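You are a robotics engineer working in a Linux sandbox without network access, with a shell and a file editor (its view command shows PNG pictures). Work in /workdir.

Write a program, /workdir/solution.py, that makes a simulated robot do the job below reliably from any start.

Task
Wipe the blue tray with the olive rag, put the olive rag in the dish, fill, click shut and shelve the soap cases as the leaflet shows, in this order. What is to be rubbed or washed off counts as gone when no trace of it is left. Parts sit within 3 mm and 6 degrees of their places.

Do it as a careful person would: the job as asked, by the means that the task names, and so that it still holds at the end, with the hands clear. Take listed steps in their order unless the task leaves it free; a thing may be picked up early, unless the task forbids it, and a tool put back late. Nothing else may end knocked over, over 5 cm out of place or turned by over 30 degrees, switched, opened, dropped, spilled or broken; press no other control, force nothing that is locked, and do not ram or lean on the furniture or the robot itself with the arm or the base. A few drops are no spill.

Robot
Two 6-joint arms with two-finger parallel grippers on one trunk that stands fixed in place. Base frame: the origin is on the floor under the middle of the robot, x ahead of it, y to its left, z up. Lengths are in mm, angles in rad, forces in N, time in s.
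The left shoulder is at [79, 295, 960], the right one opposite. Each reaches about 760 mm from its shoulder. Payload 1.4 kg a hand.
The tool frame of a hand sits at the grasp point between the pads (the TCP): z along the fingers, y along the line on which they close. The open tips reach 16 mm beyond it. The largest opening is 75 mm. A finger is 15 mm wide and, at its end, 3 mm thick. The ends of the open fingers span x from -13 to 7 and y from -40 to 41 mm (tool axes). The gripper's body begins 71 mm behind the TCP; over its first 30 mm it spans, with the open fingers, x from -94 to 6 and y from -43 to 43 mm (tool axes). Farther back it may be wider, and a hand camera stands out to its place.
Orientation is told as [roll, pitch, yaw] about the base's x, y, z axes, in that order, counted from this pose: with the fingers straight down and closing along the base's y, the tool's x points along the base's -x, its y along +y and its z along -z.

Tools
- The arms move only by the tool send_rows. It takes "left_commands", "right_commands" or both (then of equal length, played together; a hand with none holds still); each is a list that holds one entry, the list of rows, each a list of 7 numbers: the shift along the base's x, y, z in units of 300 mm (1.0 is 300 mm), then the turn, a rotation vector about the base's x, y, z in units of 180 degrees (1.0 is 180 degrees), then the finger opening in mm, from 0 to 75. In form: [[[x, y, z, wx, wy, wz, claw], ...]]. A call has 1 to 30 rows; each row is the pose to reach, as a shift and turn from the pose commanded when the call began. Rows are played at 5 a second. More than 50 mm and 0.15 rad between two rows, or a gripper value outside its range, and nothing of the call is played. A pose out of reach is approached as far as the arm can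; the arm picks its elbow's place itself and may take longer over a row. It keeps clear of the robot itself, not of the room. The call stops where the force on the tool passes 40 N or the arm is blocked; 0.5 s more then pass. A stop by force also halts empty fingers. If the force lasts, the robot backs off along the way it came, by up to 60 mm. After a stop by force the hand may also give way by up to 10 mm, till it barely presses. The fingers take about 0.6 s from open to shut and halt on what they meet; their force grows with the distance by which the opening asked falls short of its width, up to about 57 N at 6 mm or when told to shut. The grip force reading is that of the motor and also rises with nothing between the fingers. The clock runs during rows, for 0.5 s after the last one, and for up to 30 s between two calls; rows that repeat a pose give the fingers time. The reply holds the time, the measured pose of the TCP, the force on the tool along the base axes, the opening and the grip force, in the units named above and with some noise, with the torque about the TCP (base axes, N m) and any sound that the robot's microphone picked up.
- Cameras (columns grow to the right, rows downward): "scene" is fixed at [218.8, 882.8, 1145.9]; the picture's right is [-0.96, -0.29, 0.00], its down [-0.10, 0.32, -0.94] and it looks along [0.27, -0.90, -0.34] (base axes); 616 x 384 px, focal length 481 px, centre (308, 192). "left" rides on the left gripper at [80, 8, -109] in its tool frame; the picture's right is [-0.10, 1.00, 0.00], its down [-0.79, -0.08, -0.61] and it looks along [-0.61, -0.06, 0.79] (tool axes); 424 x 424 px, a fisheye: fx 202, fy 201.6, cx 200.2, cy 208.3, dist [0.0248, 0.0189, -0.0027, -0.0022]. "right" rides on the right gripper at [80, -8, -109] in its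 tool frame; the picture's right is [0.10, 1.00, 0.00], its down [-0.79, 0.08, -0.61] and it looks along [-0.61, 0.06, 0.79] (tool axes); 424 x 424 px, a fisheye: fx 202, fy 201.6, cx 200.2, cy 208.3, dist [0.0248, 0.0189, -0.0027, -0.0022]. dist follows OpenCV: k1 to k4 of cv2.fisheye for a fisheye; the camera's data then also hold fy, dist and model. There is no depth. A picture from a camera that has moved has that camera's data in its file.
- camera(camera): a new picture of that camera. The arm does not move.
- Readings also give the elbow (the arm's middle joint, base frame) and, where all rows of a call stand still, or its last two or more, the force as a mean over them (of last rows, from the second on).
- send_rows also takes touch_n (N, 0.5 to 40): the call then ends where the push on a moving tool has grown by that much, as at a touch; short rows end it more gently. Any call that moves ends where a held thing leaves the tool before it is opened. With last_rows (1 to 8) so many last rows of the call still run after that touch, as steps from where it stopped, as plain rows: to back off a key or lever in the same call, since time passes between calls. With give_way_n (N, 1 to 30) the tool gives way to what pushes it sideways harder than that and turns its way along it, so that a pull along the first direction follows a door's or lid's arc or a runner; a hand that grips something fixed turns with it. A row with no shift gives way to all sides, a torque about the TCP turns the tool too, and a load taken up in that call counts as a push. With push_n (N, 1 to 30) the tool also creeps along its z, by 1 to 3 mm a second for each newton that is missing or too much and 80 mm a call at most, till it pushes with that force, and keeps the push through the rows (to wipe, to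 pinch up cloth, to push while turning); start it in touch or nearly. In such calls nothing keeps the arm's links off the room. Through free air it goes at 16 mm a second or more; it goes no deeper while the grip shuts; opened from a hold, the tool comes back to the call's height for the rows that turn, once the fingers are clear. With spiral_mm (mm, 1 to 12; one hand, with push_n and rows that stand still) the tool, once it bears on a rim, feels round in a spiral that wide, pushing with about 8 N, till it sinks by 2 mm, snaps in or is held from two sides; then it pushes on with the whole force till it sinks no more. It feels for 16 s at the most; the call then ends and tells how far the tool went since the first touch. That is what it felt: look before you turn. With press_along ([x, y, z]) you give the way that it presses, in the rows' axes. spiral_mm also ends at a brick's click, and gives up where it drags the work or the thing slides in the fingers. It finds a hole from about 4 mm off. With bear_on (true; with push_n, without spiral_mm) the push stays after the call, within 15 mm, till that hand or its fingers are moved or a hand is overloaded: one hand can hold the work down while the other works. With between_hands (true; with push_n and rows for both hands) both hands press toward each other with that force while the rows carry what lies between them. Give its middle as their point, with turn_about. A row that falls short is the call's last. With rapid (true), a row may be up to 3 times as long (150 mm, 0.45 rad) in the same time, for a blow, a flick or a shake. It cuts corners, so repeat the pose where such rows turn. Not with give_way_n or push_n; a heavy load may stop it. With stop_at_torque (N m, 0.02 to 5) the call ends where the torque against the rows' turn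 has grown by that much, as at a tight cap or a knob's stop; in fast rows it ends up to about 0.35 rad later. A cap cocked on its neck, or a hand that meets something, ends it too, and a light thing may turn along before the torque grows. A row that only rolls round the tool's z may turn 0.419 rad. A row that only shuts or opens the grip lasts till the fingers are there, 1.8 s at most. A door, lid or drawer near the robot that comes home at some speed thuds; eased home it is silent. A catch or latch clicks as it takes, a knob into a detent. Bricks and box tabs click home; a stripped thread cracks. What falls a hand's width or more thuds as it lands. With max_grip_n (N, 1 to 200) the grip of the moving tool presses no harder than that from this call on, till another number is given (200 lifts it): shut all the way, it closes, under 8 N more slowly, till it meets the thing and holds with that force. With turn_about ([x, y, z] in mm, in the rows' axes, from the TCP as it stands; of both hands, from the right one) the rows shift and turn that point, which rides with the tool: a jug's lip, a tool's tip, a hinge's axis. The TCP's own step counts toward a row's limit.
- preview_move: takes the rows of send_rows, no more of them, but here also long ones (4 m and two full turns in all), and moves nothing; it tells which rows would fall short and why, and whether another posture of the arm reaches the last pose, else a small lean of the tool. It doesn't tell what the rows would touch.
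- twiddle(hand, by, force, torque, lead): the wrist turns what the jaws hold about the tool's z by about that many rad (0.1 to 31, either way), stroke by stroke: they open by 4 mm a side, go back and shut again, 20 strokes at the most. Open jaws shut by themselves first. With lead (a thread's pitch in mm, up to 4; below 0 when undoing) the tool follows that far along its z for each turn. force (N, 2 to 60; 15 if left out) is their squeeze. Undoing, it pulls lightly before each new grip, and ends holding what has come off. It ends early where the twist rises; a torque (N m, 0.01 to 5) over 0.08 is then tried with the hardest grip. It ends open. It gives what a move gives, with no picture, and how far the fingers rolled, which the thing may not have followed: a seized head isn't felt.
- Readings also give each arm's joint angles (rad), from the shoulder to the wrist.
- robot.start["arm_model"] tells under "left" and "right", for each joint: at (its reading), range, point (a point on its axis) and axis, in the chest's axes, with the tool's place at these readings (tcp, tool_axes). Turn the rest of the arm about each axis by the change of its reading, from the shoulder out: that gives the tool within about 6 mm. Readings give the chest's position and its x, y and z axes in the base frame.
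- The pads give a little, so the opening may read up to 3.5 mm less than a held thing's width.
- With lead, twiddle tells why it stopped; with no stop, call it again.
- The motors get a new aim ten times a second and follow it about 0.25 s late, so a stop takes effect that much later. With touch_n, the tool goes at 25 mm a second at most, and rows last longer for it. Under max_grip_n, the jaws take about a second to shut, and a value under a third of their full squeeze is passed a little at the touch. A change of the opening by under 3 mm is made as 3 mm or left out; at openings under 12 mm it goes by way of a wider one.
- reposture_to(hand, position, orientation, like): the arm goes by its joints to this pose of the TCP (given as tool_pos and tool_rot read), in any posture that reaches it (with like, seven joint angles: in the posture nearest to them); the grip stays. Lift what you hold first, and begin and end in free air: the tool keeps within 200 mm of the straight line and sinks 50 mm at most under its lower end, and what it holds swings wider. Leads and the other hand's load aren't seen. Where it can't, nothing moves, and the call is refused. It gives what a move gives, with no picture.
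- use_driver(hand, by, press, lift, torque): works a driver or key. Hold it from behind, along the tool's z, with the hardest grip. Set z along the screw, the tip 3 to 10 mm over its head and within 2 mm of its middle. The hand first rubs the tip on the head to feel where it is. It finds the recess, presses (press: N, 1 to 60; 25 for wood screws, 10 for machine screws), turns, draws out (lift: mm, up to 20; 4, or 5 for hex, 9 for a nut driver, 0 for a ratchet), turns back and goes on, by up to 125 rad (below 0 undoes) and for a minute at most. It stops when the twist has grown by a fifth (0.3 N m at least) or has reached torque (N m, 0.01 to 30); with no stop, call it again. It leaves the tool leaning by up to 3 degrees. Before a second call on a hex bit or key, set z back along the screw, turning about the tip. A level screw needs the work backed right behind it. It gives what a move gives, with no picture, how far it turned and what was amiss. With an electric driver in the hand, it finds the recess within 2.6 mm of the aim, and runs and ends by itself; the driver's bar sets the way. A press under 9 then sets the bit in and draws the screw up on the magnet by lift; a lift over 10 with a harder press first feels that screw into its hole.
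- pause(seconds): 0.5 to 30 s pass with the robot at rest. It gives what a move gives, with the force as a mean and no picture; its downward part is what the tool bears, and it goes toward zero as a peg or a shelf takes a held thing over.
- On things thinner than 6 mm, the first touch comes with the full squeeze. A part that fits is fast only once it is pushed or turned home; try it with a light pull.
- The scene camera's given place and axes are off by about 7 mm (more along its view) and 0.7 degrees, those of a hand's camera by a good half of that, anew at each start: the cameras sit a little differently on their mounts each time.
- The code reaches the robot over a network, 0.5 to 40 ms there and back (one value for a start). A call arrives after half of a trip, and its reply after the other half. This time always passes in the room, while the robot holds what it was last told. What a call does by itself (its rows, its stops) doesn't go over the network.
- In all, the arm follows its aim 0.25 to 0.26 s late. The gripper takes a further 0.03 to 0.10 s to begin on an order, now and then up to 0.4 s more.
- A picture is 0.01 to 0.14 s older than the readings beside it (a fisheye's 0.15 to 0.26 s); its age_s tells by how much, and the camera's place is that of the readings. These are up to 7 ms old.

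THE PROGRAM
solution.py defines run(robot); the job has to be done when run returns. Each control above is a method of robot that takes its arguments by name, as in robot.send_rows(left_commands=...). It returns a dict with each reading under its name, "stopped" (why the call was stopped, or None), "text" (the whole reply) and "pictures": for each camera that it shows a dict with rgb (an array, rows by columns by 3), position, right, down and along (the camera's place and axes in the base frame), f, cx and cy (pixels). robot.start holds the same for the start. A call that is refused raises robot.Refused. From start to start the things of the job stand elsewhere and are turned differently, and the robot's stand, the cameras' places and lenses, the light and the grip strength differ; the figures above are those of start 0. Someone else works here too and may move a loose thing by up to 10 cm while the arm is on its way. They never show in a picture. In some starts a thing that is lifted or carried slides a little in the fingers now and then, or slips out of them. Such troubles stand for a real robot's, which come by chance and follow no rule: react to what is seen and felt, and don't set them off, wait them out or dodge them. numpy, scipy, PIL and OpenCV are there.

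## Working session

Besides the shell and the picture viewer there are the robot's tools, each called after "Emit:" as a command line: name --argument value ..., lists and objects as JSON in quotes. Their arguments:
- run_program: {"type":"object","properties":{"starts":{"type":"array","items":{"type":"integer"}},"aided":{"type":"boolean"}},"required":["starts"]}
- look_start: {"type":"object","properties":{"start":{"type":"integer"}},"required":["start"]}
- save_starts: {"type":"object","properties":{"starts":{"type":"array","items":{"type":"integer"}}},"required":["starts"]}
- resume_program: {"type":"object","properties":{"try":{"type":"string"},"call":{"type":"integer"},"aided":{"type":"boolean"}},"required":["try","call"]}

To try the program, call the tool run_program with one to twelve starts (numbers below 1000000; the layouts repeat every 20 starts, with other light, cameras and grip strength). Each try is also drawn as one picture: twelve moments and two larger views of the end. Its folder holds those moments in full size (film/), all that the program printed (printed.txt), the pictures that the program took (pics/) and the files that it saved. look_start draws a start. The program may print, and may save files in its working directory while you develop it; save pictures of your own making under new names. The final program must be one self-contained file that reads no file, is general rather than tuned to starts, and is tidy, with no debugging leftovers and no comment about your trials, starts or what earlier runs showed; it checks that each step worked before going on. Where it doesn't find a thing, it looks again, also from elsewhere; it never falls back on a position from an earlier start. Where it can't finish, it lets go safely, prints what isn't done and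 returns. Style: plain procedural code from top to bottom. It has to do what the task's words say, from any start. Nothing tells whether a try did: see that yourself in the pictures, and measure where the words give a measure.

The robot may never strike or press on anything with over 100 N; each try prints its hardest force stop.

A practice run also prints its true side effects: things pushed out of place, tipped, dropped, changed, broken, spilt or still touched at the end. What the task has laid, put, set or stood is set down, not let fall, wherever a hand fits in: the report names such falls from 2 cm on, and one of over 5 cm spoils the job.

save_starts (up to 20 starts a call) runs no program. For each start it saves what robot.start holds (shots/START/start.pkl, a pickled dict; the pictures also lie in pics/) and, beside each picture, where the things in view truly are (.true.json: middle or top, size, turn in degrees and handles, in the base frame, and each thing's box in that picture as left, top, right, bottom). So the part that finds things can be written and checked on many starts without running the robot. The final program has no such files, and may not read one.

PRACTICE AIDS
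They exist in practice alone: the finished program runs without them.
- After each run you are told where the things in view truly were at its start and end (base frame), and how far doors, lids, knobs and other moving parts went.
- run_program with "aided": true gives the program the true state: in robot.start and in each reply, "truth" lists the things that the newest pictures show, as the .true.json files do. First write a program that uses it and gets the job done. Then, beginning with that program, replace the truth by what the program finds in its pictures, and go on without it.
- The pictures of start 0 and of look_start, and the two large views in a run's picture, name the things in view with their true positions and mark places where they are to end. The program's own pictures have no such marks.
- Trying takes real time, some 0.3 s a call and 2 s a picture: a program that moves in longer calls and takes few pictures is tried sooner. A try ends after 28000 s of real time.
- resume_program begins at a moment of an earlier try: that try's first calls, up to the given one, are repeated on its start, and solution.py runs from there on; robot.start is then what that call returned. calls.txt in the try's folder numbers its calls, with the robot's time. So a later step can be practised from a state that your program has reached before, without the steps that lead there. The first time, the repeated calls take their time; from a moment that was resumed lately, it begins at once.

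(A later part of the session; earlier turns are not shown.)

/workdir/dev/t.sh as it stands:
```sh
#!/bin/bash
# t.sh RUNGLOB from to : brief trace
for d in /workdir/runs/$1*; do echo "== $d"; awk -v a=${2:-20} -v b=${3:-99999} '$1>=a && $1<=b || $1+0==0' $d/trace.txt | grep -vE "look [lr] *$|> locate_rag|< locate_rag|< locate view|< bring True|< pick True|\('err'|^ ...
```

```bash
cd /workdir; cat dev/c.sh; cat dev/mk.sh; dev/c.sh 027_start105 027_start107 | cut -c1-220 | head -120
```

```text
#!/bin/bash
# compact chaos digest
for r in "$@"; do echo "== $r"; /workdir/dev/t.sh $r 0 9000 | grep -E "CHAOS|REPLY|> click|> drag|> move_to_free|_offset [0-9]\.|put_aside|< lid_gap|< residue|< pick False|follow|realign|Trace|Error|< rag_lies" | grep -v "heard: snap" | sed 's/  */ /g; s/REPLY send_rows//; s/\[[-0-9. ]*\]$//; s/soap_offset/so/; s/shelf_offset/sh/; s/move_to_free_spot/free/; s/[<>] //; s/CHAOS drop [a-z]*/DROP/; s/stopped in row [0-9]* //' | cut -c1-60 | tr '\n' ';' | cut -c1-2200; echo; done
#!/bin/bash
cd /workdir/src; cat a_base.py b_arm.py c_see.py d_plan.py e_handle.py f_job.py "$@" ../dev/hook.py > ../solution.py; python3 -m py_compile ../solution.py
== 027_start105
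 80 residue 0; 99 rag_lies_in True; 148 so 1.51; 189 so 1.28; 271 so 0.93; 271 click_shut blue; 279 so 1.50; 310 lid_gap 1.79; 322 click_shut pink; 327 so 1.23; 370 lid_gap 2.16; 381 click_shut green; 386 so 1.04; 444 li

== 027_start107
 18 realign; 83 residue 0; 102 rag_lies_in True; 141 so 2.33; 184 so 1.23; 262 so 1.23; 279  (left hand): the held thing left the tool; the command; 322 free purple soap ; 322 drag purple soap; 380 so 0.99; 380 click_shu
```

```bash
cd /workdir; wc -l src/*.py; cat src/a_base.py src/b_arm.py
```

```text
  106 src/a_base.py
  243 src/b_arm.py
  604 src/c_see.py
  335 src/d_plan.py
  248 src/e_handle.py
  402 src/f_job.py
    7 src/x_dirt.py
 1945 total
"""Wipe the blue tray, put the rag in the dish, then fill, click shut and shelve the soap cases.

Poses are 4 x 4 matrices (mm, base frame). A thing's frame lies in the middle of its
underside, with x along its length. One Kalman filter, fed with the outlines that the hand
cameras see, keeps the poses of all things and the errors of both arms' readings.
"""
from itertools import product
from types import SimpleNamespace

import cv2
import numpy as np
from scipy.spatial.transform import Rotation

TABLE = 740.0
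SIDE = {"left": 1, "right": -1}
DEG = np.pi / 180

job = SimpleNamespace(robot=None, arms={}, things={}, cov=None, rag=None, wiped=False, snapped=False)


class Trouble(Exception):
    """A step that could not be done."""


# ---------------------------------------------------------------- geometry

def pose(shift=(0, 0, 0), turn=(0, 0, 0)):
    matrix = np.eye(4)
    matrix[:3, :3] = cv2.Rodrigues(np.array(turn, float))[0]
    matrix[:3, 3] = shift
    return matrix


def from_twist(twist):
    return pose(twist[:3], twist[3:])


def inverse(matrix):
    return np.linalg.inv(matrix)


def difference(goal, start):
    """Shift and turn from start to goal, along the base axes."""
    turn = Rotation.from_matrix(goal[:3, :3] @ start[:3, :3].T).as_rotvec()
    return np.r_[goal[:3, 3] - start[:3, 3], turn]


def displaced(start, change):
    """The pose that differs from start by this shift and turn along the base axes."""
    result = pose(turn=change[3:]) @ start
    result[:3, 3] = start[:3, 3] + change[:3]
    return result


def adjoint(matrix):
    result = np.kron(np.eye(2), matrix[:3, :3])
    result[:3, 3:] = np.cross(matrix[:3, 3], matrix[:3, :3], axis=0)
    return result


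def carry(matrix, points):
    return np.asarray(points, float) @ matrix[:3, :3].T + matrix[:3, 3]


def raised(matrix, height):
    return pose((0, 0, height)) @ matrix


def flat(x, y, yaw, z=TABLE):
    return pose((x, y, z), (0, 0, yaw))


def yaw_of(matrix):
    return np.arctan2(matrix[1, 0], matrix[0, 0])


def tilt_of(matrix):
    return np.arccos(np.clip(matrix[2, 2], -1, 1))


def half_turn(angle):
    """The angle, modulo half a turn, that is nearest to zero."""
    return (angle + np.pi / 2) % np.pi - np.pi / 2


def turned_toward(place, yaw):
    """Of the two ways round in which a thing fills a place, the one nearer to this heading."""
    return place if np.cos(yaw_of(place) - yaw) > 0 else place @ pose(turn=(0, 0, np.pi))


def heading_of(tool):
    return np.arctan2(-tool[0, 1], tool[1, 1])


def between(start, goal, share):
    """A tool pose on the way from start to goal; the hand never turns round by its back."""
    swing = np.r_[0, 0, 0, 0, 0, heading_of(goal) - heading_of(start)]
    rest = difference(displaced(goal, -swing), start)
    return displaced(displaced(start, share * rest), share * swing)


def tool_pose(position, heading, tilt=0.0):
    """Fingers down, then tilted so that they point forward along the heading."""
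    return pose(position, (0, 0, heading)) @ pose(turn=(0, np.pi - tilt, 0))


# ---------------------------------------------------------------- arms

JOINTS = [0, 1, 3, 4, 5, 6]
MID_ANGLES = np.array([0.3, 0.8, 1.2, 0.8, 1.57, 0.0])
# Errors of an arm's readings: joint zeros, joint scales, its seat, and a local remainder.
LOCAL_SPREAD = np.array([1.0, 1.0, 1.0, 0.004, 0.004, 0.004])
ARM_SPREAD = np.r_[np.array([0.6, 1.2, 1.4, 4.4, 2.0, 2.6]) * DEG, [0.012] * 6,
                   [15, 5, 6], [0.006, 0.017, 0.006], LOCAL_SPREAD]
JOINT_DRAG = np.array([0.0035, 0.010, 0.008, 0.006, 0.0065, 0.005])
JOINT_STIFFNESS = 1000 * np.array([80, 80, 80, 10, 10, 10])
# The wrist's place in the tool frame, and the links in the arm's plane as up + forward * 1j.
WRIST = np.array([-44.0, 0, -166.3, 1])
SHOULDER_LINK, UPPER_ARM, FOREARM, WRIST_LINK = 40.9 + 20j, 264.0, 245.0 - 60j, 74.0
TURN_ARM = np.array([1, 1, 1, 200, 200, 200])


def chain(arm, angles):
    """Tool pose at these joint angles, and each joint's twist about the base origin."""
    link, twists = arm.chest, []
    for point, axis, angle in zip(arm.points, arm.axes, angles - arm.rest):
        direction = link[:3, :3] @ axis
        twists.append(np.r_[np.cross(carry(link, point), direction), direction])
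        step = pose(turn=axis * angle)
        step[:3, 3] = point - step[:3, :3] @ point
        link = link @ step
    return link @ arm.tool, np.array(twists).T


def jacobian(arm, angles):
    tool, twists = chain(arm, angles)
    return tool, adjoint(pose(-tool[:3, 3])) @ twists


def solve_angles(arm, goals):
    """Joint angles for a tool pose, or for a stack of them; too far a pose stretches the elbow."""
    goals = inverse(arm.shoulder) @ goals
    wrist = goals[..., :3, :] @ WRIST
    heading = np.arctan2(wrist[..., 1], wrist[..., 0])
    level = (goals[..., 0, :3] + 1j * goals[..., 1, :3]) * np.exp(-1j * heading[..., None])
    pitch = np.arctan2(level[..., 2].real, goals[..., 2, 2]) % (2 * np.pi)
    sway = -np.arcsin(np.clip(level[..., 2].imag, -1, 1))
    roll = np.arctan2(level[..., 0].imag, level[..., 1].imag)
    link = (wrist[..., 2] + 1j * np.hypot(wrist[..., 0], wrist[..., 1])
            - SHOULDER_LINK - WRIST_LINK * np.exp(1j * pitch))
    bend = np.arccos(np.clip((abs(link) ** 2 - UPPER_ARM ** 2 - abs(FOREARM) ** 2)
                             / (2 * UPPER_ARM * abs(FOREARM)), -1, 1))
    upper = np.angle(link / (UPPER_ARM + abs(FOREARM) * np.exp(1j * bend)))
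    elbow = bend - np.angle(FOREARM)
    return np.stack([-arm.side * heading, upper, elbow, pitch - upper - elbow,
                     np.pi / 2 - arm.side * sway, -arm.side * roll], axis=-1)


def leeway(hand, goals):
    """How far (rad) the arm stays from being stretched out or at a joint's end at these poses."""
    arm = job.arms[hand]
    angles = solve_angles(arm, goals)
    ends = np.minimum(angles - arm.limits[0], arm.limits[1] - angles).min(axis=-1)
    return np.minimum(ends - 0.1, (angles[..., 2] - 0.55) / 2)


def correction(arm, angles):
    """What takes a read tool pose to the true one, and the twists that its errors cause."""
    error, offset = arm.error, angles - MID_ANGLES
    bent, twists = chain(arm, angles + error[:6] + error[6:12] * offset)
    seat = arm.shoulder @ from_twist(error[12:18]) @ inverse(arm.shoulder)
    fix = seat @ bent @ from_twist(error[18:]) @ inverse(chain(arm, angles)[0])
    return fix, np.hstack([twists, twists * offset, adjoint(arm.shoulder), adjoint(bent)])


def tool_now(hand):
    arm = job.arms[hand]
    return correction(arm, arm.angles)[0] @ arm.read


def as_read(arm, goal):
    """The reading at which the tool truly is at the goal."""
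    read = goal
    for _ in range(3):
        read = inverse(correction(arm, solve_angles(arm, read))[0]) @ goal
    return read


def take_readings(reply):
    for hand, arm in job.arms.items():
        read = pose(reply[hand + "_tool_pos"]) @ pose(turn=(0, np.pi, 0))
        read[:3, :3] = Rotation.from_euler("xyz", reply[hand + "_tool_rot"]).as_matrix() @ read[:3, :3]
        if arm.read is not None:
            fade_local_error(arm, np.linalg.norm(difference(read, arm.read) * TURN_ARM))
        arm.read = read
        arm.angles = np.array(reply[hand + "_joint angles"])[JOINTS]
        arm.gap = reply[hand + "_finger_gap"]
    job.snapped |= "snap" in reply["text"].partition("heard:")[2].partition("\n")[0]
    return reply


def fade_local_error(arm, distance):
    """The local remainder of an arm's error, which grows with the rest, is forgotten as the arm moves on."""
    keep, rows = np.exp(-distance / 300), arm.rows[18:]
    spread = np.hypot(LOCAL_SPREAD, np.linalg.norm(arm.error[12:15]) * np.array([0.13] * 3 + [0] * 3))
    arm.error[18:] *= keep
    job.cov[rows] *= keep
    job.cov[:, rows] *= keep
    job.cov[rows, rows] += (1 - keep ** 2) * spread ** 2


def set_up_arms(start):
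    chest = pose(start["chest position"])
    chest[:3, :3] = np.array(start["chest axes"]).T
    for number, hand in enumerate(SIDE):
        model = start["arm_model"][hand]
        tool = pose(model["tcp"])
        tool[:3, :3] = Rotation.from_matrix(np.array(model["tool_axes"]).T).as_matrix()
        axes, points = np.array(model["axis"])[JOINTS], np.array(model["point"])[JOINTS]
        job.arms[hand] = SimpleNamespace(
            chest=chest, tool=tool, points=points, axes=axes / np.linalg.norm(axes, axis=1)[:, None],
            rest=np.array(model["at"])[JOINTS], limits=np.array(model["range"])[JOINTS].T,
            shoulder=chest @ pose(points[0]), side=SIDE[hand], error=np.zeros(24), rows=24 * number + np.arange(24),
            read=None, mount=np.eye(4), gain=None)
    take_readings(start)
    for arm in job.arms.values():
        arm.command, arm.opening = arm.read, min(arm.gap, 75.0)
        at_work = correction(arm, MID_ANGLES)[1]
        tip = (adjoint(pose(-chain(arm, MID_ANGLES)[0][:3, 3])) @ at_work)[:3]
        information = np.diag(ARM_SPREAD ** -2.0) + tip.T @ tip / 6 ** 2
        job.cov[np.ix_(arm.rows, arm.rows)] = np.linalg.inv(information)


def take_up_slack(hand):
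    """Command the pose at which the arm is read, so that its command is known again."""
    arm = job.arms[hand]
    turn = Rotation.from_matrix((arm.read @ pose(turn=(0, np.pi, 0)))[:3, :3]).as_euler("xyz")
    arm.command = arm.read
    try:
        take_readings(job.robot.reposture_to(hand=hand, position=arm.read[:3, 3].tolist(),
                                             orientation=turn.tolist(), like=np.insert(arm.angles, 2, 0).tolist()))
    except job.robot.Refused:
        pass


def play(hand, commands, opening=None, **options):
    """Send commanded poses as rows, in as many calls as it takes; tells whether all were played."""
    arm = job.arms[hand]
    if opening is not None:
        arm.opening = float(np.clip(opening, 0, 75))
    poses, last = [], arm.command
    for command in commands:
        change = difference(command, last)
        count = int(max(np.linalg.norm(change[:3]) / 48, np.linalg.norm(change[3:]) / 0.14)) + 1
        poses += [displaced(last, change * (step + 1) / count) for step in range(count)]
        last = command
    for first in range(0, len(poses), 20):
        batch = poses[first:first + 20]
        rows = [[*(difference(command, arm.command) / ([300] * 3 + [np.pi] * 3)).tolist(), arm.opening]
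                for command in batch]
        reply = take_readings(job.robot.send_rows(**{hand + "_commands": [rows]}, **options))
        arm.command = batch[-1]
        if reply["stopped"]:
            # A stop sets the commands of both arms to their readings.
            for each in job.arms.values():
                each.command = each.read
        if reply["stopped"] or "out of reach" in reply["text"]:
            take_up_slack(hand)
        if reply["stopped"]:
            return False
    return True


def move(hand, goal, opening=None, step=35.0):
    """Go straight to a true tool pose, leading each joint by the drag of its friction."""
    arm = job.arms[hand]
    goal = as_read(arm, goal)
    change = difference(goal, arm.read)
    count = int(max(np.linalg.norm(change[:3]), 300 * np.linalg.norm(change[3:])) / step) + 2
    commands, angles = [], solve_angles(arm, arm.read)
    for share in np.sin(np.linspace(0, np.pi / 2, count + 1)[1:]) ** 1.5:
        read = between(arm.read, goal, share)
        before, angles = angles, solve_angles(arm, read)
        lead = JOINT_DRAG * np.tanh((angles - before) * count / 0.006)
        commands.append(displaced(read, jacobian(arm, angles)[1] @ lead))
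    return play(hand, commands + commands[-1:], opening)


def settle(hand, goal, tolerance=0.8, upright=1.5, tries=8):
    """Work the joints through their friction till the tool is at a true pose."""
    arm = job.arms[hand]
    read = as_read(arm, goal)
    weights = np.array([1, 1, tolerance / upright, 45, 45, 45]) / tolerance
    boost = np.zeros(6)
    for _ in range(tries):
        miss = difference(read, arm.read) * weights
        if np.linalg.norm(miss) < 1.3:
            return True
        slopes = jacobian(arm, arm.angles)[1]
        wanted = fewest_joints(slopes * weights[:, None], miss)
        boost = np.where(boost * wanted > 0, boost, 0)
        before = arm.read
        command = displaced(before, slopes @ (wanted + JOINT_DRAG * np.sign(wanted) + boost))
        play(hand, [command] * 2)
        moved = np.linalg.lstsq(slopes * TURN_ARM[:, None], difference(arm.read, before) * TURN_ARM)[0]
        boost += np.sign(wanted) * 0.3 * JOINT_DRAG * (moved * np.sign(wanted) < 0.4 * np.abs(wanted))
    return np.linalg.norm(difference(read, arm.read) * weights) < 1.3


def fewest_joints(slopes, miss):
    """Joint steps that make up for a miss; joints whose slip would do more harm stay put."""
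    slip = (np.linalg.norm(slopes, axis=0) * 0.2 * JOINT_DRAG) ** 2
    best = (np.inf, None)
    for pattern in range(1, 64):
        used = (pattern >> np.arange(6)) & 1 > 0
        steps = np.zeros(6)
        steps[used] = np.linalg.lstsq(slopes[:, used], miss)[0]
        cost = np.sum((slopes @ steps - miss) ** 2) + slip[used].sum() + np.sum((steps / 0.04) ** 2)
        if cost < best[0]:
            best = (cost, steps)
    return best[1]


def pushing(arm, read, point, newtons):
    """The command at which the soft joints, held at this reading, push a point of the tool straight down."""
    angles, force = solve_angles(arm, read), np.array([0, 0, -newtons])
    tool, twists = chain(arm, angles)
    give = twists.T @ np.r_[force, np.cross(carry(tool, point), force)] / JOINT_STIFFNESS
    return read @ inverse(tool) @ chain(arm, angles + give)[0]


def come_to_rest(hand):
    """Wait till the arm stands still, since a picture is older than the readings beside it."""
    arm = job.arms[hand]
    for _ in range(3):
        before = arm.read
        take_readings(job.robot.pause(seconds=0.5))
        if np.linalg.norm(difference(arm.read, before) * TURN_ARM) < 0.6:
            return


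def set_fingers(hand, opening, **options):
    """Work the fingers with the arm slack, so that their jolt doesn't shift it."""
    arm = job.arms[hand]
    play(hand, [arm.read] * 2)
    play(hand, [arm.command] * 2, opening, **options)
    return arm.gap
```

```bash
cd /workdir; cat src/e_handle.py src/f_job.py
```

```text
# ---------------------------------------------------------------- picking and placing

def grip_tool(thing, plan, height=0):
    return turned_toward(thing.pose, plan.start) @ raised(plan.grip, height)


def pick(thing, plan):
    """Close in on a thing by sight, grip it and lift it; tells whether it is then in the hand."""
    hand, planned, width = plan.hand, grip_tool(thing, plan), WIDTH[thing.kind]
    ignored, force, lay_free = contents_and_base(thing), GRIPS[grip_of(thing)][1], lies_free(thing)
    opening = min(width + 10 + 2 * np.clip(clearance(hand, planned, width + 10, ignored) - 4, 0, 5), 75)
    travel(hand, grip_tool(thing, plan, 55), opening)
    for height in (24, 0, None):
        view, tool = look(hand), grip_tool(thing, plan)
        if (not sees(view, thing) or np.linalg.norm(difference(tool, planned) * TURN_ARM) > 25
                or clearance(hand, tool, opening, ignored) < 0):
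            thing.lost = not sees(view, thing)
            move(hand, raised(tool_now(hand), 30))
            return False
        if height is not None:
            move(hand, grip_tool(thing, plan, height), step=12)
    settle(hand, tool, 1.2, 0.7 if is_laid(thing) else 1.5)
    set_fingers(hand, 0, max_grip_n=force)
    held = inverse(tool_now(hand)) @ turned_toward(thing.pose, plan.start)
    held = pose(held[:3, 3] * [1, 0, 1], (0, np.arctan2(held[0, 2], held[2, 2]), 0))
    assume(thing, held, [0.7, 0.5, 0.7, 0.015, 0.015, 0.015], hand)
    thing.fallen = False
    for other in ignored:
        if other is not thing and thing.kind == "tray":
            other.lost = True
    if in_fingers(thing):
        lift(thing)
    if still_held(thing) and lay_free and (inverse(held) @ thing.pose)[2, 3] < -7:
        # It has slid too far to be carried safely.
        stand_at(thing, resting_place(thing))
    return thing.hand is not None


def lift(thing):
    """Raise a gripped thing; one that stands at the shelf's edge is first drawn away from it."""
    hand, shelf, place = thing.hand, job.things["shelf"], where(thing)
    if place[2, 3] < TABLE + 20 and gap_to_shelf(thing) < 6:
        own = carry(inverse(shelf.pose), place[:3, 3])
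        away = shelf.pose[:2, :2] @ (own - np.clip(own, shelf.hull.min(axis=0), shelf.hull.max(axis=0)))[:2]
        move(hand, pose((*10 * away / (np.linalg.norm(away) + 1e-6), 5)) @ tool_now(hand), step=6)
    move(hand, raised(tool_now(hand), 24), step=12)


def in_fingers(thing):
    return -7 < job.arms[thing.hand].gap - WIDTH[thing.kind] < 3.5


def still_held(thing):
    """Check by feel and sight; a thing that is no longer held is to be sought below the hand."""
    hand, arm = thing.hand, job.arms[thing.hand]
    view = take_view(hand)
    if in_fingers(thing):
        update(view)
        return True
    take_readings(job.robot.pause(seconds=2))
    place = resting_place(thing)
    if arm.gap > 10:
        lowered = raised(tool_now(hand), place[2, 3] + 3 - where(thing)[2, 3])
        move(hand, min(tool_now(hand), clear_above(hand, lowered, 2), key=lambda tool: tool[2, 3]), step=8)
    assume(thing, place, NUDGED)
    thing.lost = thing.fallen = True
    set_fingers(hand, max(arm.gap, WIDTH[thing.kind]) + 12)
    move(hand, within_reach(hand, raised(tool_now(hand), 40)))
    return False


def resting_place(thing):
    """Where a held thing comes to stand if it is let go."""
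    x, y = where(thing)[:2, 3]
    return flat(x, y, yaw_of(where(thing)), resting_height(thing, x, y))


def place_tool(thing, plan, goal):
    """The tool pose that brings a held thing to a goal, and levels it where that is needed and possible."""
    goal = turned_toward(goal, plan.end)
    tool = goal @ inverse(thing.pose)
    loose_things = known_things(but=[job.things["shelf"]])
    if thing.kind == "soap" or leeway(plan.hand, tool) < -0.07 or clearance(plan.hand, tool, 56, loose_things) < 0:
        tool = goal @ plan.grip
        tool[:3, 3] += goal[:3, 3] - (tool @ thing.pose)[:3, 3]
    return tool


def hover_tool(thing, plan, goal, base):
    """The tool pose for lining a held thing up over its goal."""
    tool = place_tool(thing, plan, goal)
    if base and thing.kind == "soap":
        # The fingers stay above the tray's rim. From steep ones a soap lands a little long.
        ahead = np.clip(6.5 * (np.pi - tilt_of(tool)) - 2.4, -1.3, 0.6)
        height = max(TABLE + TRAY_RIM + 3.5 - carry(tool, FINGERTIPS)[:, 2].min(), 1.5)
        return pose((ahead * np.cos(plan.end), ahead * np.sin(plan.end), height)) @ tool
    if base and thing.kind == "lid":
        return raised(tool, 11)
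    # A short way down is made mostly by the shoulder, which also draws the hand in.
    return pose((*1.1 * outward(plan.hand, goal[:3, 3]), 5)) @ tool


def bring(thing, plan, goal, base):
    """Carry a held thing till it hovers over its goal, lined up by sight; tells whether it does."""
    hand, planned = plan.hand, goal()
    stations = [(0, 34), (0, 10), (0, 0)]
    if thing.kind == "lid" and base:
        side = np.sign((inverse(place_tool(thing, plan, planned)) @ tool_now(hand))[1, 3] + 1e-6)
        stations[0] = (70 * side, 24)
    for aside, height in stations:
        tool = within_reach(hand, raised(hover_tool(thing, plan, goal(), base), height) @ pose((0, aside, 0)))
        if height > 10 or np.linalg.norm((tool - tool_now(hand))[:2, 3]) > 20:
            travel(hand, clear_above(hand, tool))
        if height <= 10:
            move(hand, tool, step=12)
        if not still_held(thing):
            return False
        if base and base.lost or np.linalg.norm(goal()[:3, 3] - planned[:3, 3]) > 15:
            return follow(thing, plan, goal, base)
    for _ in range(3 if base else 0):
        settle(hand, hover_tool(thing, plan, goal(), base), 0.65, 2)
        if not still_held(thing):
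            return False
        if misplaced(where(thing), hover_tool(thing, plan, goal(), base) @ thing.pose) < 1:
            break
    return True


def follow(thing, plan, goal, base):
    """The goal has moved: go after it with the same grip if that serves, else put the thing down."""
    hand, above = plan.hand, raised(place_tool(thing, plan, goal()), 70)
    for aside in (90, -90):
        if base.lost:
            travel(hand, clear_above(hand, within_reach(hand, above @ pose((0, aside, 0)))))
            if not still_held(thing):
                return False
    tools = goal() @ BOTH_WAYS @ plan.grip
    ignored = contents_and_base(base) if base.kind == "tray" else []
    spare = np.minimum(100 * leeway(hand, tools), clearance(hand, tools, WIDTH[thing.kind] + 10, ignored) - 1)
    if not base.lost and spare.max() > 0 and plan.detours < 3:
        plan.end, plan.detours = heading_of(tools[np.argmax(spare)]), plan.detours + 1
        return bring(thing, plan, goal, base)
    put_aside(thing)
    return False


def put_aside(thing):
    """Set a held thing down on a free spot near the hand."""
    hand, grip = thing.hand, inverse(thing.pose)
    spots = np.array([flat(x, y, yaw_of(where(thing))) for x in range(385, 620, 16) for y in range(-450, 451, 15)])
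    room = np.minimum(room_around(placed_points(spots, footprint(thing)), ()).min(axis=-1),
                      clearance(hand, spots @ grip, 66))
    costs = (np.linalg.norm(spots[:, :2, 3] - where(thing)[:2, 3], axis=1) + 30 * np.maximum(20 - room, 0)
             + 2000 * (leeway(hand, spots @ grip) < 0))
    spot = spots[np.argmin(costs)]
    travel(hand, raised(spot @ grip, 20))
    if still_held(thing):
        stand_at(thing, spot)


def stand_at(thing, spot):
    move(thing.hand, raised(spot @ inverse(thing.pose), -1), step=8)
    let_go(thing)


def misplaced(place, goal):
    """How far off a goal a thing is, in mm; two degrees count as one mm."""
    return max(np.linalg.norm(place[:2, 3] - goal[:2, 3]), abs(half_turn(yaw_of(place) - yaw_of(goal))) / DEG / 2)


def let_go(thing):
    """Open the fingers, a crack at first, and draw the hand back for a look at the thing."""
    hand, arm, place = thing.hand, job.arms[thing.hand], resting_place(thing)
    set_fingers(hand, arm.gap + 3.2)
    for rise in (9, 4, 4, 4, 4):
        play(hand, [arm.command] * 2, WIDTH[thing.kind] + 12)
        if arm.gap > arm.opening - 5 or thing.kind != "soap":
            break
        # The fingertips are inside the tray's rim, and would take the tray along.
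        play(hand, [arm.command] * 2, 0)
        play(hand, [raised(arm.command, rise)] * 3)
    assume(thing, place, NUDGED / 3)
    move(hand, raised(tool_now(hand), 50), WIDTH[thing.kind] + 12, step=12)
    look(hand)


def set_down(thing, plan, goal, base):
    """Stand a held thing at its goal. A soap is let go with the fingertips at its tray's rim."""
    if not bring(thing, plan, goal, base):
        return
    if not (base and base.kind == "tray"):
        move(plan.hand, raised(place_tool(thing, plan, goal()), -1), step=4)
    let_go(thing)


def drag(thing):
    """Draw a thing that no proper grip can take out into the open."""
    (hand, opening, path), planned = plan_drag(thing), thing.pose
    arm = job.arms[hand]
    travel(hand, within_reach(hand, raised(path[0], 50)), 75)
    if not sees(look(hand), thing) or misplaced(thing.pose, planned) > 12:
        return
    path = pose(thing.pose[:3, 3] - planned[:3, 3]) @ path
    ready = raised(path[0], 0 if opening == PINCHING else 5)
    set_fingers(hand, opening, max_grip_n=20)
    move(hand, ready, step=8)
    settle(hand, ready, 2, 1.5, tries=4)
    if opening == PINCHING:
        set_fingers(hand, 0, max_grip_n=GRIPS["soap"][1])
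        move(hand, raised(path[-1], 1), step=12)
        set_fingers(hand, opening)
    else:
        commands = [pushing(arm, as_read(arm, tool), FINGERTIPS[0], 4) for tool in path]
        play(hand, [between(arm.command, commands[0], share) for share in (0.3, 0.6, 1)] + commands + commands[-1:])
        play(hand, [between(arm.command, raised(arm.read, 8), share) for share in (0.25, 0.5, 0.75, 1)])
    assume(thing, pose((tool_now(hand) - path[0])[:3, 3] * [1, 1, 0]) @ thing.pose, NUDGED)
    move(hand, within_reach(hand, raised(tool_now(hand), 50)), step=12)
    set_fingers(hand, 75)
    look(hand)


def move_to_free_spot(thing, cost_from_there):
    """One try at taking a thing to the free spot that is best for what comes next."""
    spot, cost = best_spot(thing, cost_from_there)
    plan = plan_move(thing, spot, []) if np.isfinite(cost) else None
    if plan is None:
        drag(thing)
    elif pick(thing, plan):
        set_down(thing, plan, lambda: spot, None)


def carry_to(thing, goal, base=None, put=set_down):
    """One try at taking a thing to a goal, or to a spot from which a single grip gets it there."""
    locate_if_lost(thing, base or thing)
    ignored = contents_and_base(base) if base and base.kind != "shelf" else []
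    plan = plan_move(thing, goal(), ignored)
    if plan is None:
        move_to_free_spot(thing, lambda spots, obstacles: route_costs(
            thing.kind, spots, goal(), obstacles and obstacles + ignored))
    elif pick(thing, plan):
        put(thing, plan, goal, base)
    for _ in range(4 if thing.name in job.things else 0):
        locate_if_lost(thing)
        if lies_free(thing):
            break
        move_to_free_spot(thing, lambda spots, obstacles: 0)


# ---------------------------------------------------------------- the rag

# Half the length and width of the part of the dish's floor that the fingers can work on, and its height.
DISH_FLOOR = np.array([55, 40, 3])


def rag_in(view):
    """The middle and the outline of the rag where it lies, or None."""
    found = blobs(view, "olive", "rag")
    if not found:
        return None
    outline = found[0][3]
    moments = cv2.moments(outline)
    return np.array([moments["m10"], moments["m01"]]) / moments["m00"], outline


def locate_rag():
    """Seek the rag and look at it from above; gives its outline."""
    for _ in range(3):
        last = None if job.rag is None else np.r_[job.rag, TABLE]
        found = next(filter(None, map(rag_in, search_views(last))), None)
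        if not found:
            raise Trouble("the olive rag can't be found")
        job.rag, outline = found
        if last is not None and np.linalg.norm(job.rag - last[:2]) < 40:
            break
    return outline


def pinch_for(outline):
    """The tool pose that pinches the rag near its middle, but away from any thing under it."""
    dish, choices = job.things["dish"], []
    for x, y in job.rag + np.mgrid[-84:85:6, -84:85:6].reshape(2, -1).T:
        in_dish = np.all(np.abs(carry(inverse(dish.pose), (x, y, TABLE))) < DISH_FLOOR)
        tool = reaching("left", (x, y, resting_height(dish, x, y) + DISH_FLOOR[2] * in_dish))
        room = clearance("left", raised(tool, 12), 45, [dish] if in_dish else [])
        margin = cv2.pointPolygonTest(outline, (x, y), True)
        choices.append((np.linalg.norm(job.rag - (x, y)) + 15 * max(12 - room, 0) + 20 * max(18 - margin, 0), tool))
    return min(choices, key=lambda choice: choice[0])[1]


def take_rag():
    """Pinch the rag up with the left hand."""
    arm = job.arms["left"]
    for _ in range(6):
        tool = pinch_for(locate_rag())
        travel("left", raised(tool, 70), 45)
        for height in (30, None):
            found = rag_in(look("left"))
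            if not found or np.linalg.norm(found[0] - job.rag) > 35:
                break
            if height:
                move("left", raised(tool, height))
        else:
            move("left", raised(tool, 6), step=12)
            play("left", [raised(arm.command, -depth) for depth in (8, 16, 21, 21)])
            play("left", [arm.command] * 3, 0, max_grip_n=40)
            move("left", raised(tool, 110), step=25)
            if holds_rag():
                return
        move("left", raised(tool, 110), 75)
    raise Trouble("the olive rag can't be picked up")


def holds_rag():
    """Whether cloth is between the left fingers; if not, they are opened."""
    come_to_rest("left")
    if job.arms["left"].gap > 1.5:
        job.rag = None
        return True
    job.rag = tool_now("left")[:2, 3]
    set_fingers("left", 75)
    return False


def carry_rag_to(x, y):
    """Take the rag over a point, high enough for it to hang free; tells whether it is still held."""
    travel("left", within_reach("left", raised(reaching("left", (x, y, TABLE), 55), 110)), lowest=125)
    return holds_rag()


def bring_rag_over(thing):
    """Sight a thing from beside it, as the hanging rag hides what is below, then go over it."""
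    locate_if_lost(thing)
    near_side = np.sign(tool_now("left")[1, 3] - thing.pose[1, 3] + 1e-6)
    for side in (near_side, -near_side):
        if not carry_rag_to(min(thing.pose[0, 3], 560), thing.pose[1, 3] + 110 * side):
            return False
        if sees(look("left"), thing):
            break
    sighted = thing.pose
    if not carry_rag_to(*sighted[:2, 3]):
        return False
    view = look("left")
    if thing.name not in view.shares and thing.kind == "tray" and blobs(view, thing.colour, "tray"):
        thing.lost = True
    return not thing.lost and misplaced(thing.pose, sighted) < 12


def pale_patches(view, tray):
    """Which square millimetres of the tray's floor look whiter than its blue, or aren't seen."""
    x, y = np.mgrid[-33:33.1, -17:17.1]
    floor, valid = laid_on(view, carry(tray.pose, np.stack([x, y, np.full(x.shape, TRAY_FLOOR)], axis=-1)))
    red, _, blue = cv2.split(cv2.GaussianBlur(floor, (0, 0), 1.0))
    paleness = (red - min(np.percentile(red / blue, 40), 0.35) * blue) / np.median(blue)
    drains = (np.abs(x) < 15) & (np.abs(np.abs(y) - 5) < 2.5)
    level_part = np.hypot(np.maximum(np.abs(x) - 21, 0), np.maximum(np.abs(y) - 5, 0)) < 12
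    return level_part & (~valid | (paleness > 0.06 + 0.1 * drains))


def residue(tray):
    """The area (mm2) of dirt in the tray. A gleam moves with the camera, so two views must agree."""
    traces = True
    for aside in ((0, 0, 0), (-30, -45, 10), (-45, 25, 0)):
        if tray.lost:
            locate(tray)
        travel("right", view_from_above("right", tray.pose[:3, 3] + aside), 75)
        view = look("right")
        if sees(view, tray):
            traces = traces & pale_patches(view, tray)
            if not traces.any():
                break
    return np.inf if traces is True else traces.sum()


def rub(tray):
    """Press the rag into the tray and run it round the floor, lane by lane."""
    arm = job.arms["left"]
    middle = tray.pose[:3, 3] + [0, 0, TRAY_FLOOR]
    tool = reaching("left", middle + (*25 * outward("left", middle), 0), along=yaw_of(tray.pose))
    tool[:3, 3] += middle - carry(tool, (0, 0, 16))
    move("left", within_reach("left", raised(tool, 100)))
    move("left", raised(tool, 22), step=15)
    wanted = raised(as_read(arm, tool), 5)
    centre = pushing(arm, wanted, (0, 0, 16), 5)
    play("left", [between(arm.command, centre, share) for share in (0.25, 0.5, 0.75, 1, 1)])
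    for lane in (0, 10, -10, 12, -12, 0):
        drift = np.zeros(3)
        for way in (-1, 1):
            stroke = [tray.pose[:3, :3] @ (way * along, lane * 1.3, 0) for along in (-16, 0, 16, 30, 30)]
            if not play("left", [pose(shift) @ centre for shift in stroke]):
                break
            drift += (arm.read[:3, 3] - wanted[:3, 3] - tray.pose[:3, :3] @ (0, lane, 0)) / 2
        centre = pose(-0.7 * drift * [1, 1, 0]) @ centre
    play("left", [centre, centre])
    play("left", [between(arm.command, raised(arm.read, 25), share) for share in np.linspace(0.2, 1, 5)])
    move("left", raised(tool, 110), step=15)
    loosen(tray, NUDGED)


def too_far_to_wipe(places):
    """By how much (mm) these places lie beyond the left hand's easy reach."""
    return np.maximum(np.linalg.norm(places[..., :2, 3] - job.arms["left"].shoulder[:2, 3], axis=-1) - 520, 0)


def wipe_tray():
    tray = job.things["blue tray"]
    locate_rag()
    stage(tray)
    for _ in range(8):
        if "left" in free_hands():
            take_rag()
        if too_far_to_wipe(tray.pose) > 90 or gap_to_shelf(tray) < 3:
            stage(tray)
        if not bring_rag_over(tray):
            continue
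        rub(tray)
        if holds_rag() and residue(tray) < 3:
            job.wiped = True
            return
    raise Trouble("traces are left in the blue tray")


def rag_lies_in(dish):
    """Whether the rag is seen within the dish's rim."""
    view = locate(dish)
    inside = area_of(view, carry(dish.pose, DISH[DISH[:, 2] > 0]))
    near = cv2.dilate(inside, np.ones((61, 61))) & view.free
    return np.sum(view.rag & inside) > max(0.93 * np.sum(view.rag & near), 0.15 * inside.sum())


def lay_rag_in(dish):
    """Lower the held rag into the dish and let it go."""
    tool = reaching("left", dish.pose[:3, 3] + [-8, 0, 14], 55)
    tool = raised(tool, max(6 - clearance("left", tool, 45, [dish]), 0))
    if carry_rag_to(*dish.pose[:2, 3]):
        move("left", tool, step=12)
        set_fingers("left", 50)
        move("left", within_reach("left", raised(tool, 80)), step=15)
        job.rag = dish.pose[:2, 3]


def put_rag_in_dish():
    dish = job.things["dish"]
    for _ in range(8):
        if "left" in free_hands():
            if rag_lies_in(dish):
                return
            take_rag()
        if bring_rag_over(dish):
            lay_rag_in(dish)
    raise Trouble("the olive rag doesn't lie in the dish")


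# ---------------------------------------------------------------- the soap cases

def shelf_place(colour):
    return job.things["shelf"].pose @ pose((0, SHELF_PLACE[colour], SHELF_TOP))


def soap_for(tray):
    return job.things[SOAP_FOR[tray.colour] + " soap"]


def loose_lids():
    return [thing for thing in job.things.values() if thing.kind == "lid"]


def cost_of_work(tray, places, obstacles):
    """How awkward it is to do the rest of a tray's job at each of these places."""
    soap, lids = soap_for(tray), loose_lids()
    lid = min(lids, key=lambda each: np.linalg.norm(each.pose[:2, 3] - (400, -200)))
    obstacles = obstacles and obstacles + [soap, lid]
    cost = 1.5 * route_costs("lid", lid.pose, raised(places, LID_SEAT), obstacles)
    cost += np.minimum(route_costs("case", places, shelf_place(tray.colour), obstacles and obstacles + lids), 90)
    if not is_laid(soap):
        cost += 0.5 * np.minimum(route_costs("soap", soap.pose, raised(places, 8), obstacles), 110)
    if obstacles:
        cost += 100 * (room_around(placed_points(places, footprint(tray)), obstacles).min(axis=-1) < 8)
    if tray.colour == "blue" and not job.wiped:
        cost += too_far_to_wipe(places)
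    return cost


def stage(tray):
    """Move a tray to a spot where the hands can do its job, unless it stands well enough."""
    for _ in range(5):
        locate_if_lost(tray, soap_for(tray), *loose_lids())
        here = cost_of_work(tray, tray.pose, contents_and_base(tray))[0]
        if here < 80:
            return
        spot, cost = best_spot(tray, lambda spots, obstacles: cost_of_work(tray, spots, obstacles))
        if cost + 15 >= here:
            return
        carry_to(tray, lambda: spot)


def soap_offset(tray):
    """How far off the tray's middle its soap lies, by a near look at both."""
    soap = soap_for(tray)
    if soap.lost:
        locate(soap)
    if not is_laid(soap):
        return np.inf
    view = locate(tray)
    return misplaced(soap.pose, tray.pose) if sees(view, soap) else np.inf


def fill(colour, tolerance=1.7):
    tray = job.things[colour + " tray"]
    for attempt in range(10):
        if soap_offset(tray) < min(tolerance + 0.15 * attempt, 2.7):
            return
        if not is_laid(soap_for(tray)):
            stage(tray)
        carry_to(soap_for(tray), lambda: raised(tray.pose, TRAY_FLOOR), tray)
    raise Trouble(f"the soap doesn't lie in the middle of the {colour} tray")


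def lid_gap(lid, tray):
    """Lower a held lid till it rests lightly; how far above its seat its highest edge then stays."""
    arm = job.arms[lid.hand]
    for newtons in (2.5, 5.5):
        play(lid.hand, [pushing(arm, arm.read, lid.pose[:3, 3], newtons)] * 3)
        loosen(lid, HELD * 2)
        loosen(tray, NUDGED / 4)
        look(lid.hand)
        gap = carry(where(lid), footprint(lid))[:, 2].max() - TABLE - LID_SEAT
        if not 2.8 < gap < 5.2:
            break
    return gap


def press(lid):
    """Press a held lid down, harder and harder, till its snap is heard."""
    arm = job.arms[lid.hand]
    rest = arm.read
    for newtons in range(6, 37, 3):
        if job.snapped or np.linalg.norm(arm.read[:3, 3] - rest[:3, 3]) > 12:
            break
        if not play(lid.hand, [pushing(arm, rest, lid.pose[:3, 3], newtons)] * 3, max_grip_n=20):
            break
    play(lid.hand, [between(arm.command, arm.read, share) for share in (0.25, 0.5, 0.75, 1)])


def press_home(lid, plan, goal, tray):
    """Fit a held lid over its tray's lip and snap it on; the two are a case from then on."""
    hand, allowance = plan.hand, np.zeros(3)

    def aim():
        return pose(allowance) @ goal()

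    job.snapped = False
    for attempt in range(5):
        if not bring(lid, plan, aim, tray):
            return
        if lid.lost:
            break
        settle(hand, raised(place_tool(lid, plan, aim()), 7.5), 0.65, 1.0, tries=5)
        move(hand, place_tool(lid, plan, aim()), step=3)
        if lid_gap(lid, tray) < 2.8 + 0.4 * attempt:
            press(lid)
        if job.snapped:
            del job.things[lid.name], job.things[soap_for(tray).name]
            becomes_case(tray)
            assume(tray, lid.pose @ pose((0, 0, -LID_SEAT)), NUDGED, hand)
            let_go(tray)
            return
        allowance[:2] -= np.clip(0.35 * (where(lid) - goal())[:2, 3], -0.7, 0.7)
        move(hand, raised(tool_now(hand), 30), step=10)
        loosen(tray, NUDGED)
        if not still_held(lid):
            return
        if tilt_of(lid.pose @ plan.grip) > 10 * DEG:
            break
    put_aside(lid)


def lid_seat(tray):
    return raised(tray.pose, LID_SEAT)


def handiest_lid(tray):
    lids = loose_lids()
    costs = [route_costs("lid", lid.pose, lid_seat(tray), [lid, *contents_and_base(tray)])[0]
             + 0.02 * np.linalg.norm(lid.pose[:2, 3] - tray.pose[:2, 3]) for lid in lids]
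    return lids[np.argmin(costs)]


def click_shut(colour):
    tray = job.things[colour + " tray"]
    for _ in range(8):
        stage(tray)
        fill(colour, 2.3)
        carry_to(handiest_lid(tray), lambda: lid_seat(tray), tray, press_home)
        if tray.kind == "case":
            return
    raise Trouble(f"the {colour} case doesn't click shut")


def shelf_offset(case):
    if case.lost or case.pose[2, 3] > TABLE + 20:
        locate(case)
    return misplaced(case.pose, shelf_place(case.colour))


def shelve(colour, tolerance=1.5):
    case = job.things[colour + " tray"]
    for attempt in range(10):
        if shelf_offset(case) < min(tolerance + 0.15 * attempt, 2.6):
            return
        carry_to(case, lambda: shelf_place(colour), job.things["shelf"])
    raise Trouble(f"the {colour} case isn't in its place on the shelf")


def check_result():
    """Look at everything once more, and put back what has been shifted since."""
    put_rag_in_dish()
    for colour in SOAP_FOR:
        shelve(colour, 2.2)


def clear_hands():
    """Set down whatever is still held, and take both hands out of the way."""
    for hand in SIDE:
        if held_by(hand):
            put_aside(held_by(hand))
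    if "left" not in free_hands():
        lay_rag_in(job.things["dish"])
    for hand in SIDE:
        park(hand)


def run(robot):
    job.robot = robot
    set_up_things()
    set_up_arms(robot.start)
    steps = [("look the table over", survey, ()), ("wipe the blue tray", wipe_tray, ()),
             ("put the olive rag in the dish", put_rag_in_dish, ())]
    for text, step in (("fill the {} case", fill), ("click the {} case shut", click_shut),
                       ("shelve the {} case", shelve)):
        steps += [(text.format(colour), step, (colour,)) for colour in SOAP_FOR]
    steps.append(("check the result", check_result, ()))
    try:
        while steps:
            _, step, arguments = steps[0]
            step(*arguments)
            steps.pop(0)
        print("The job is done.")
    except (Trouble, robot.Refused) as trouble:
        print(f"Stopped: {trouble}. Not done: " + "; ".join(step[0] for step in steps) + ".")
    clear_hands()
```

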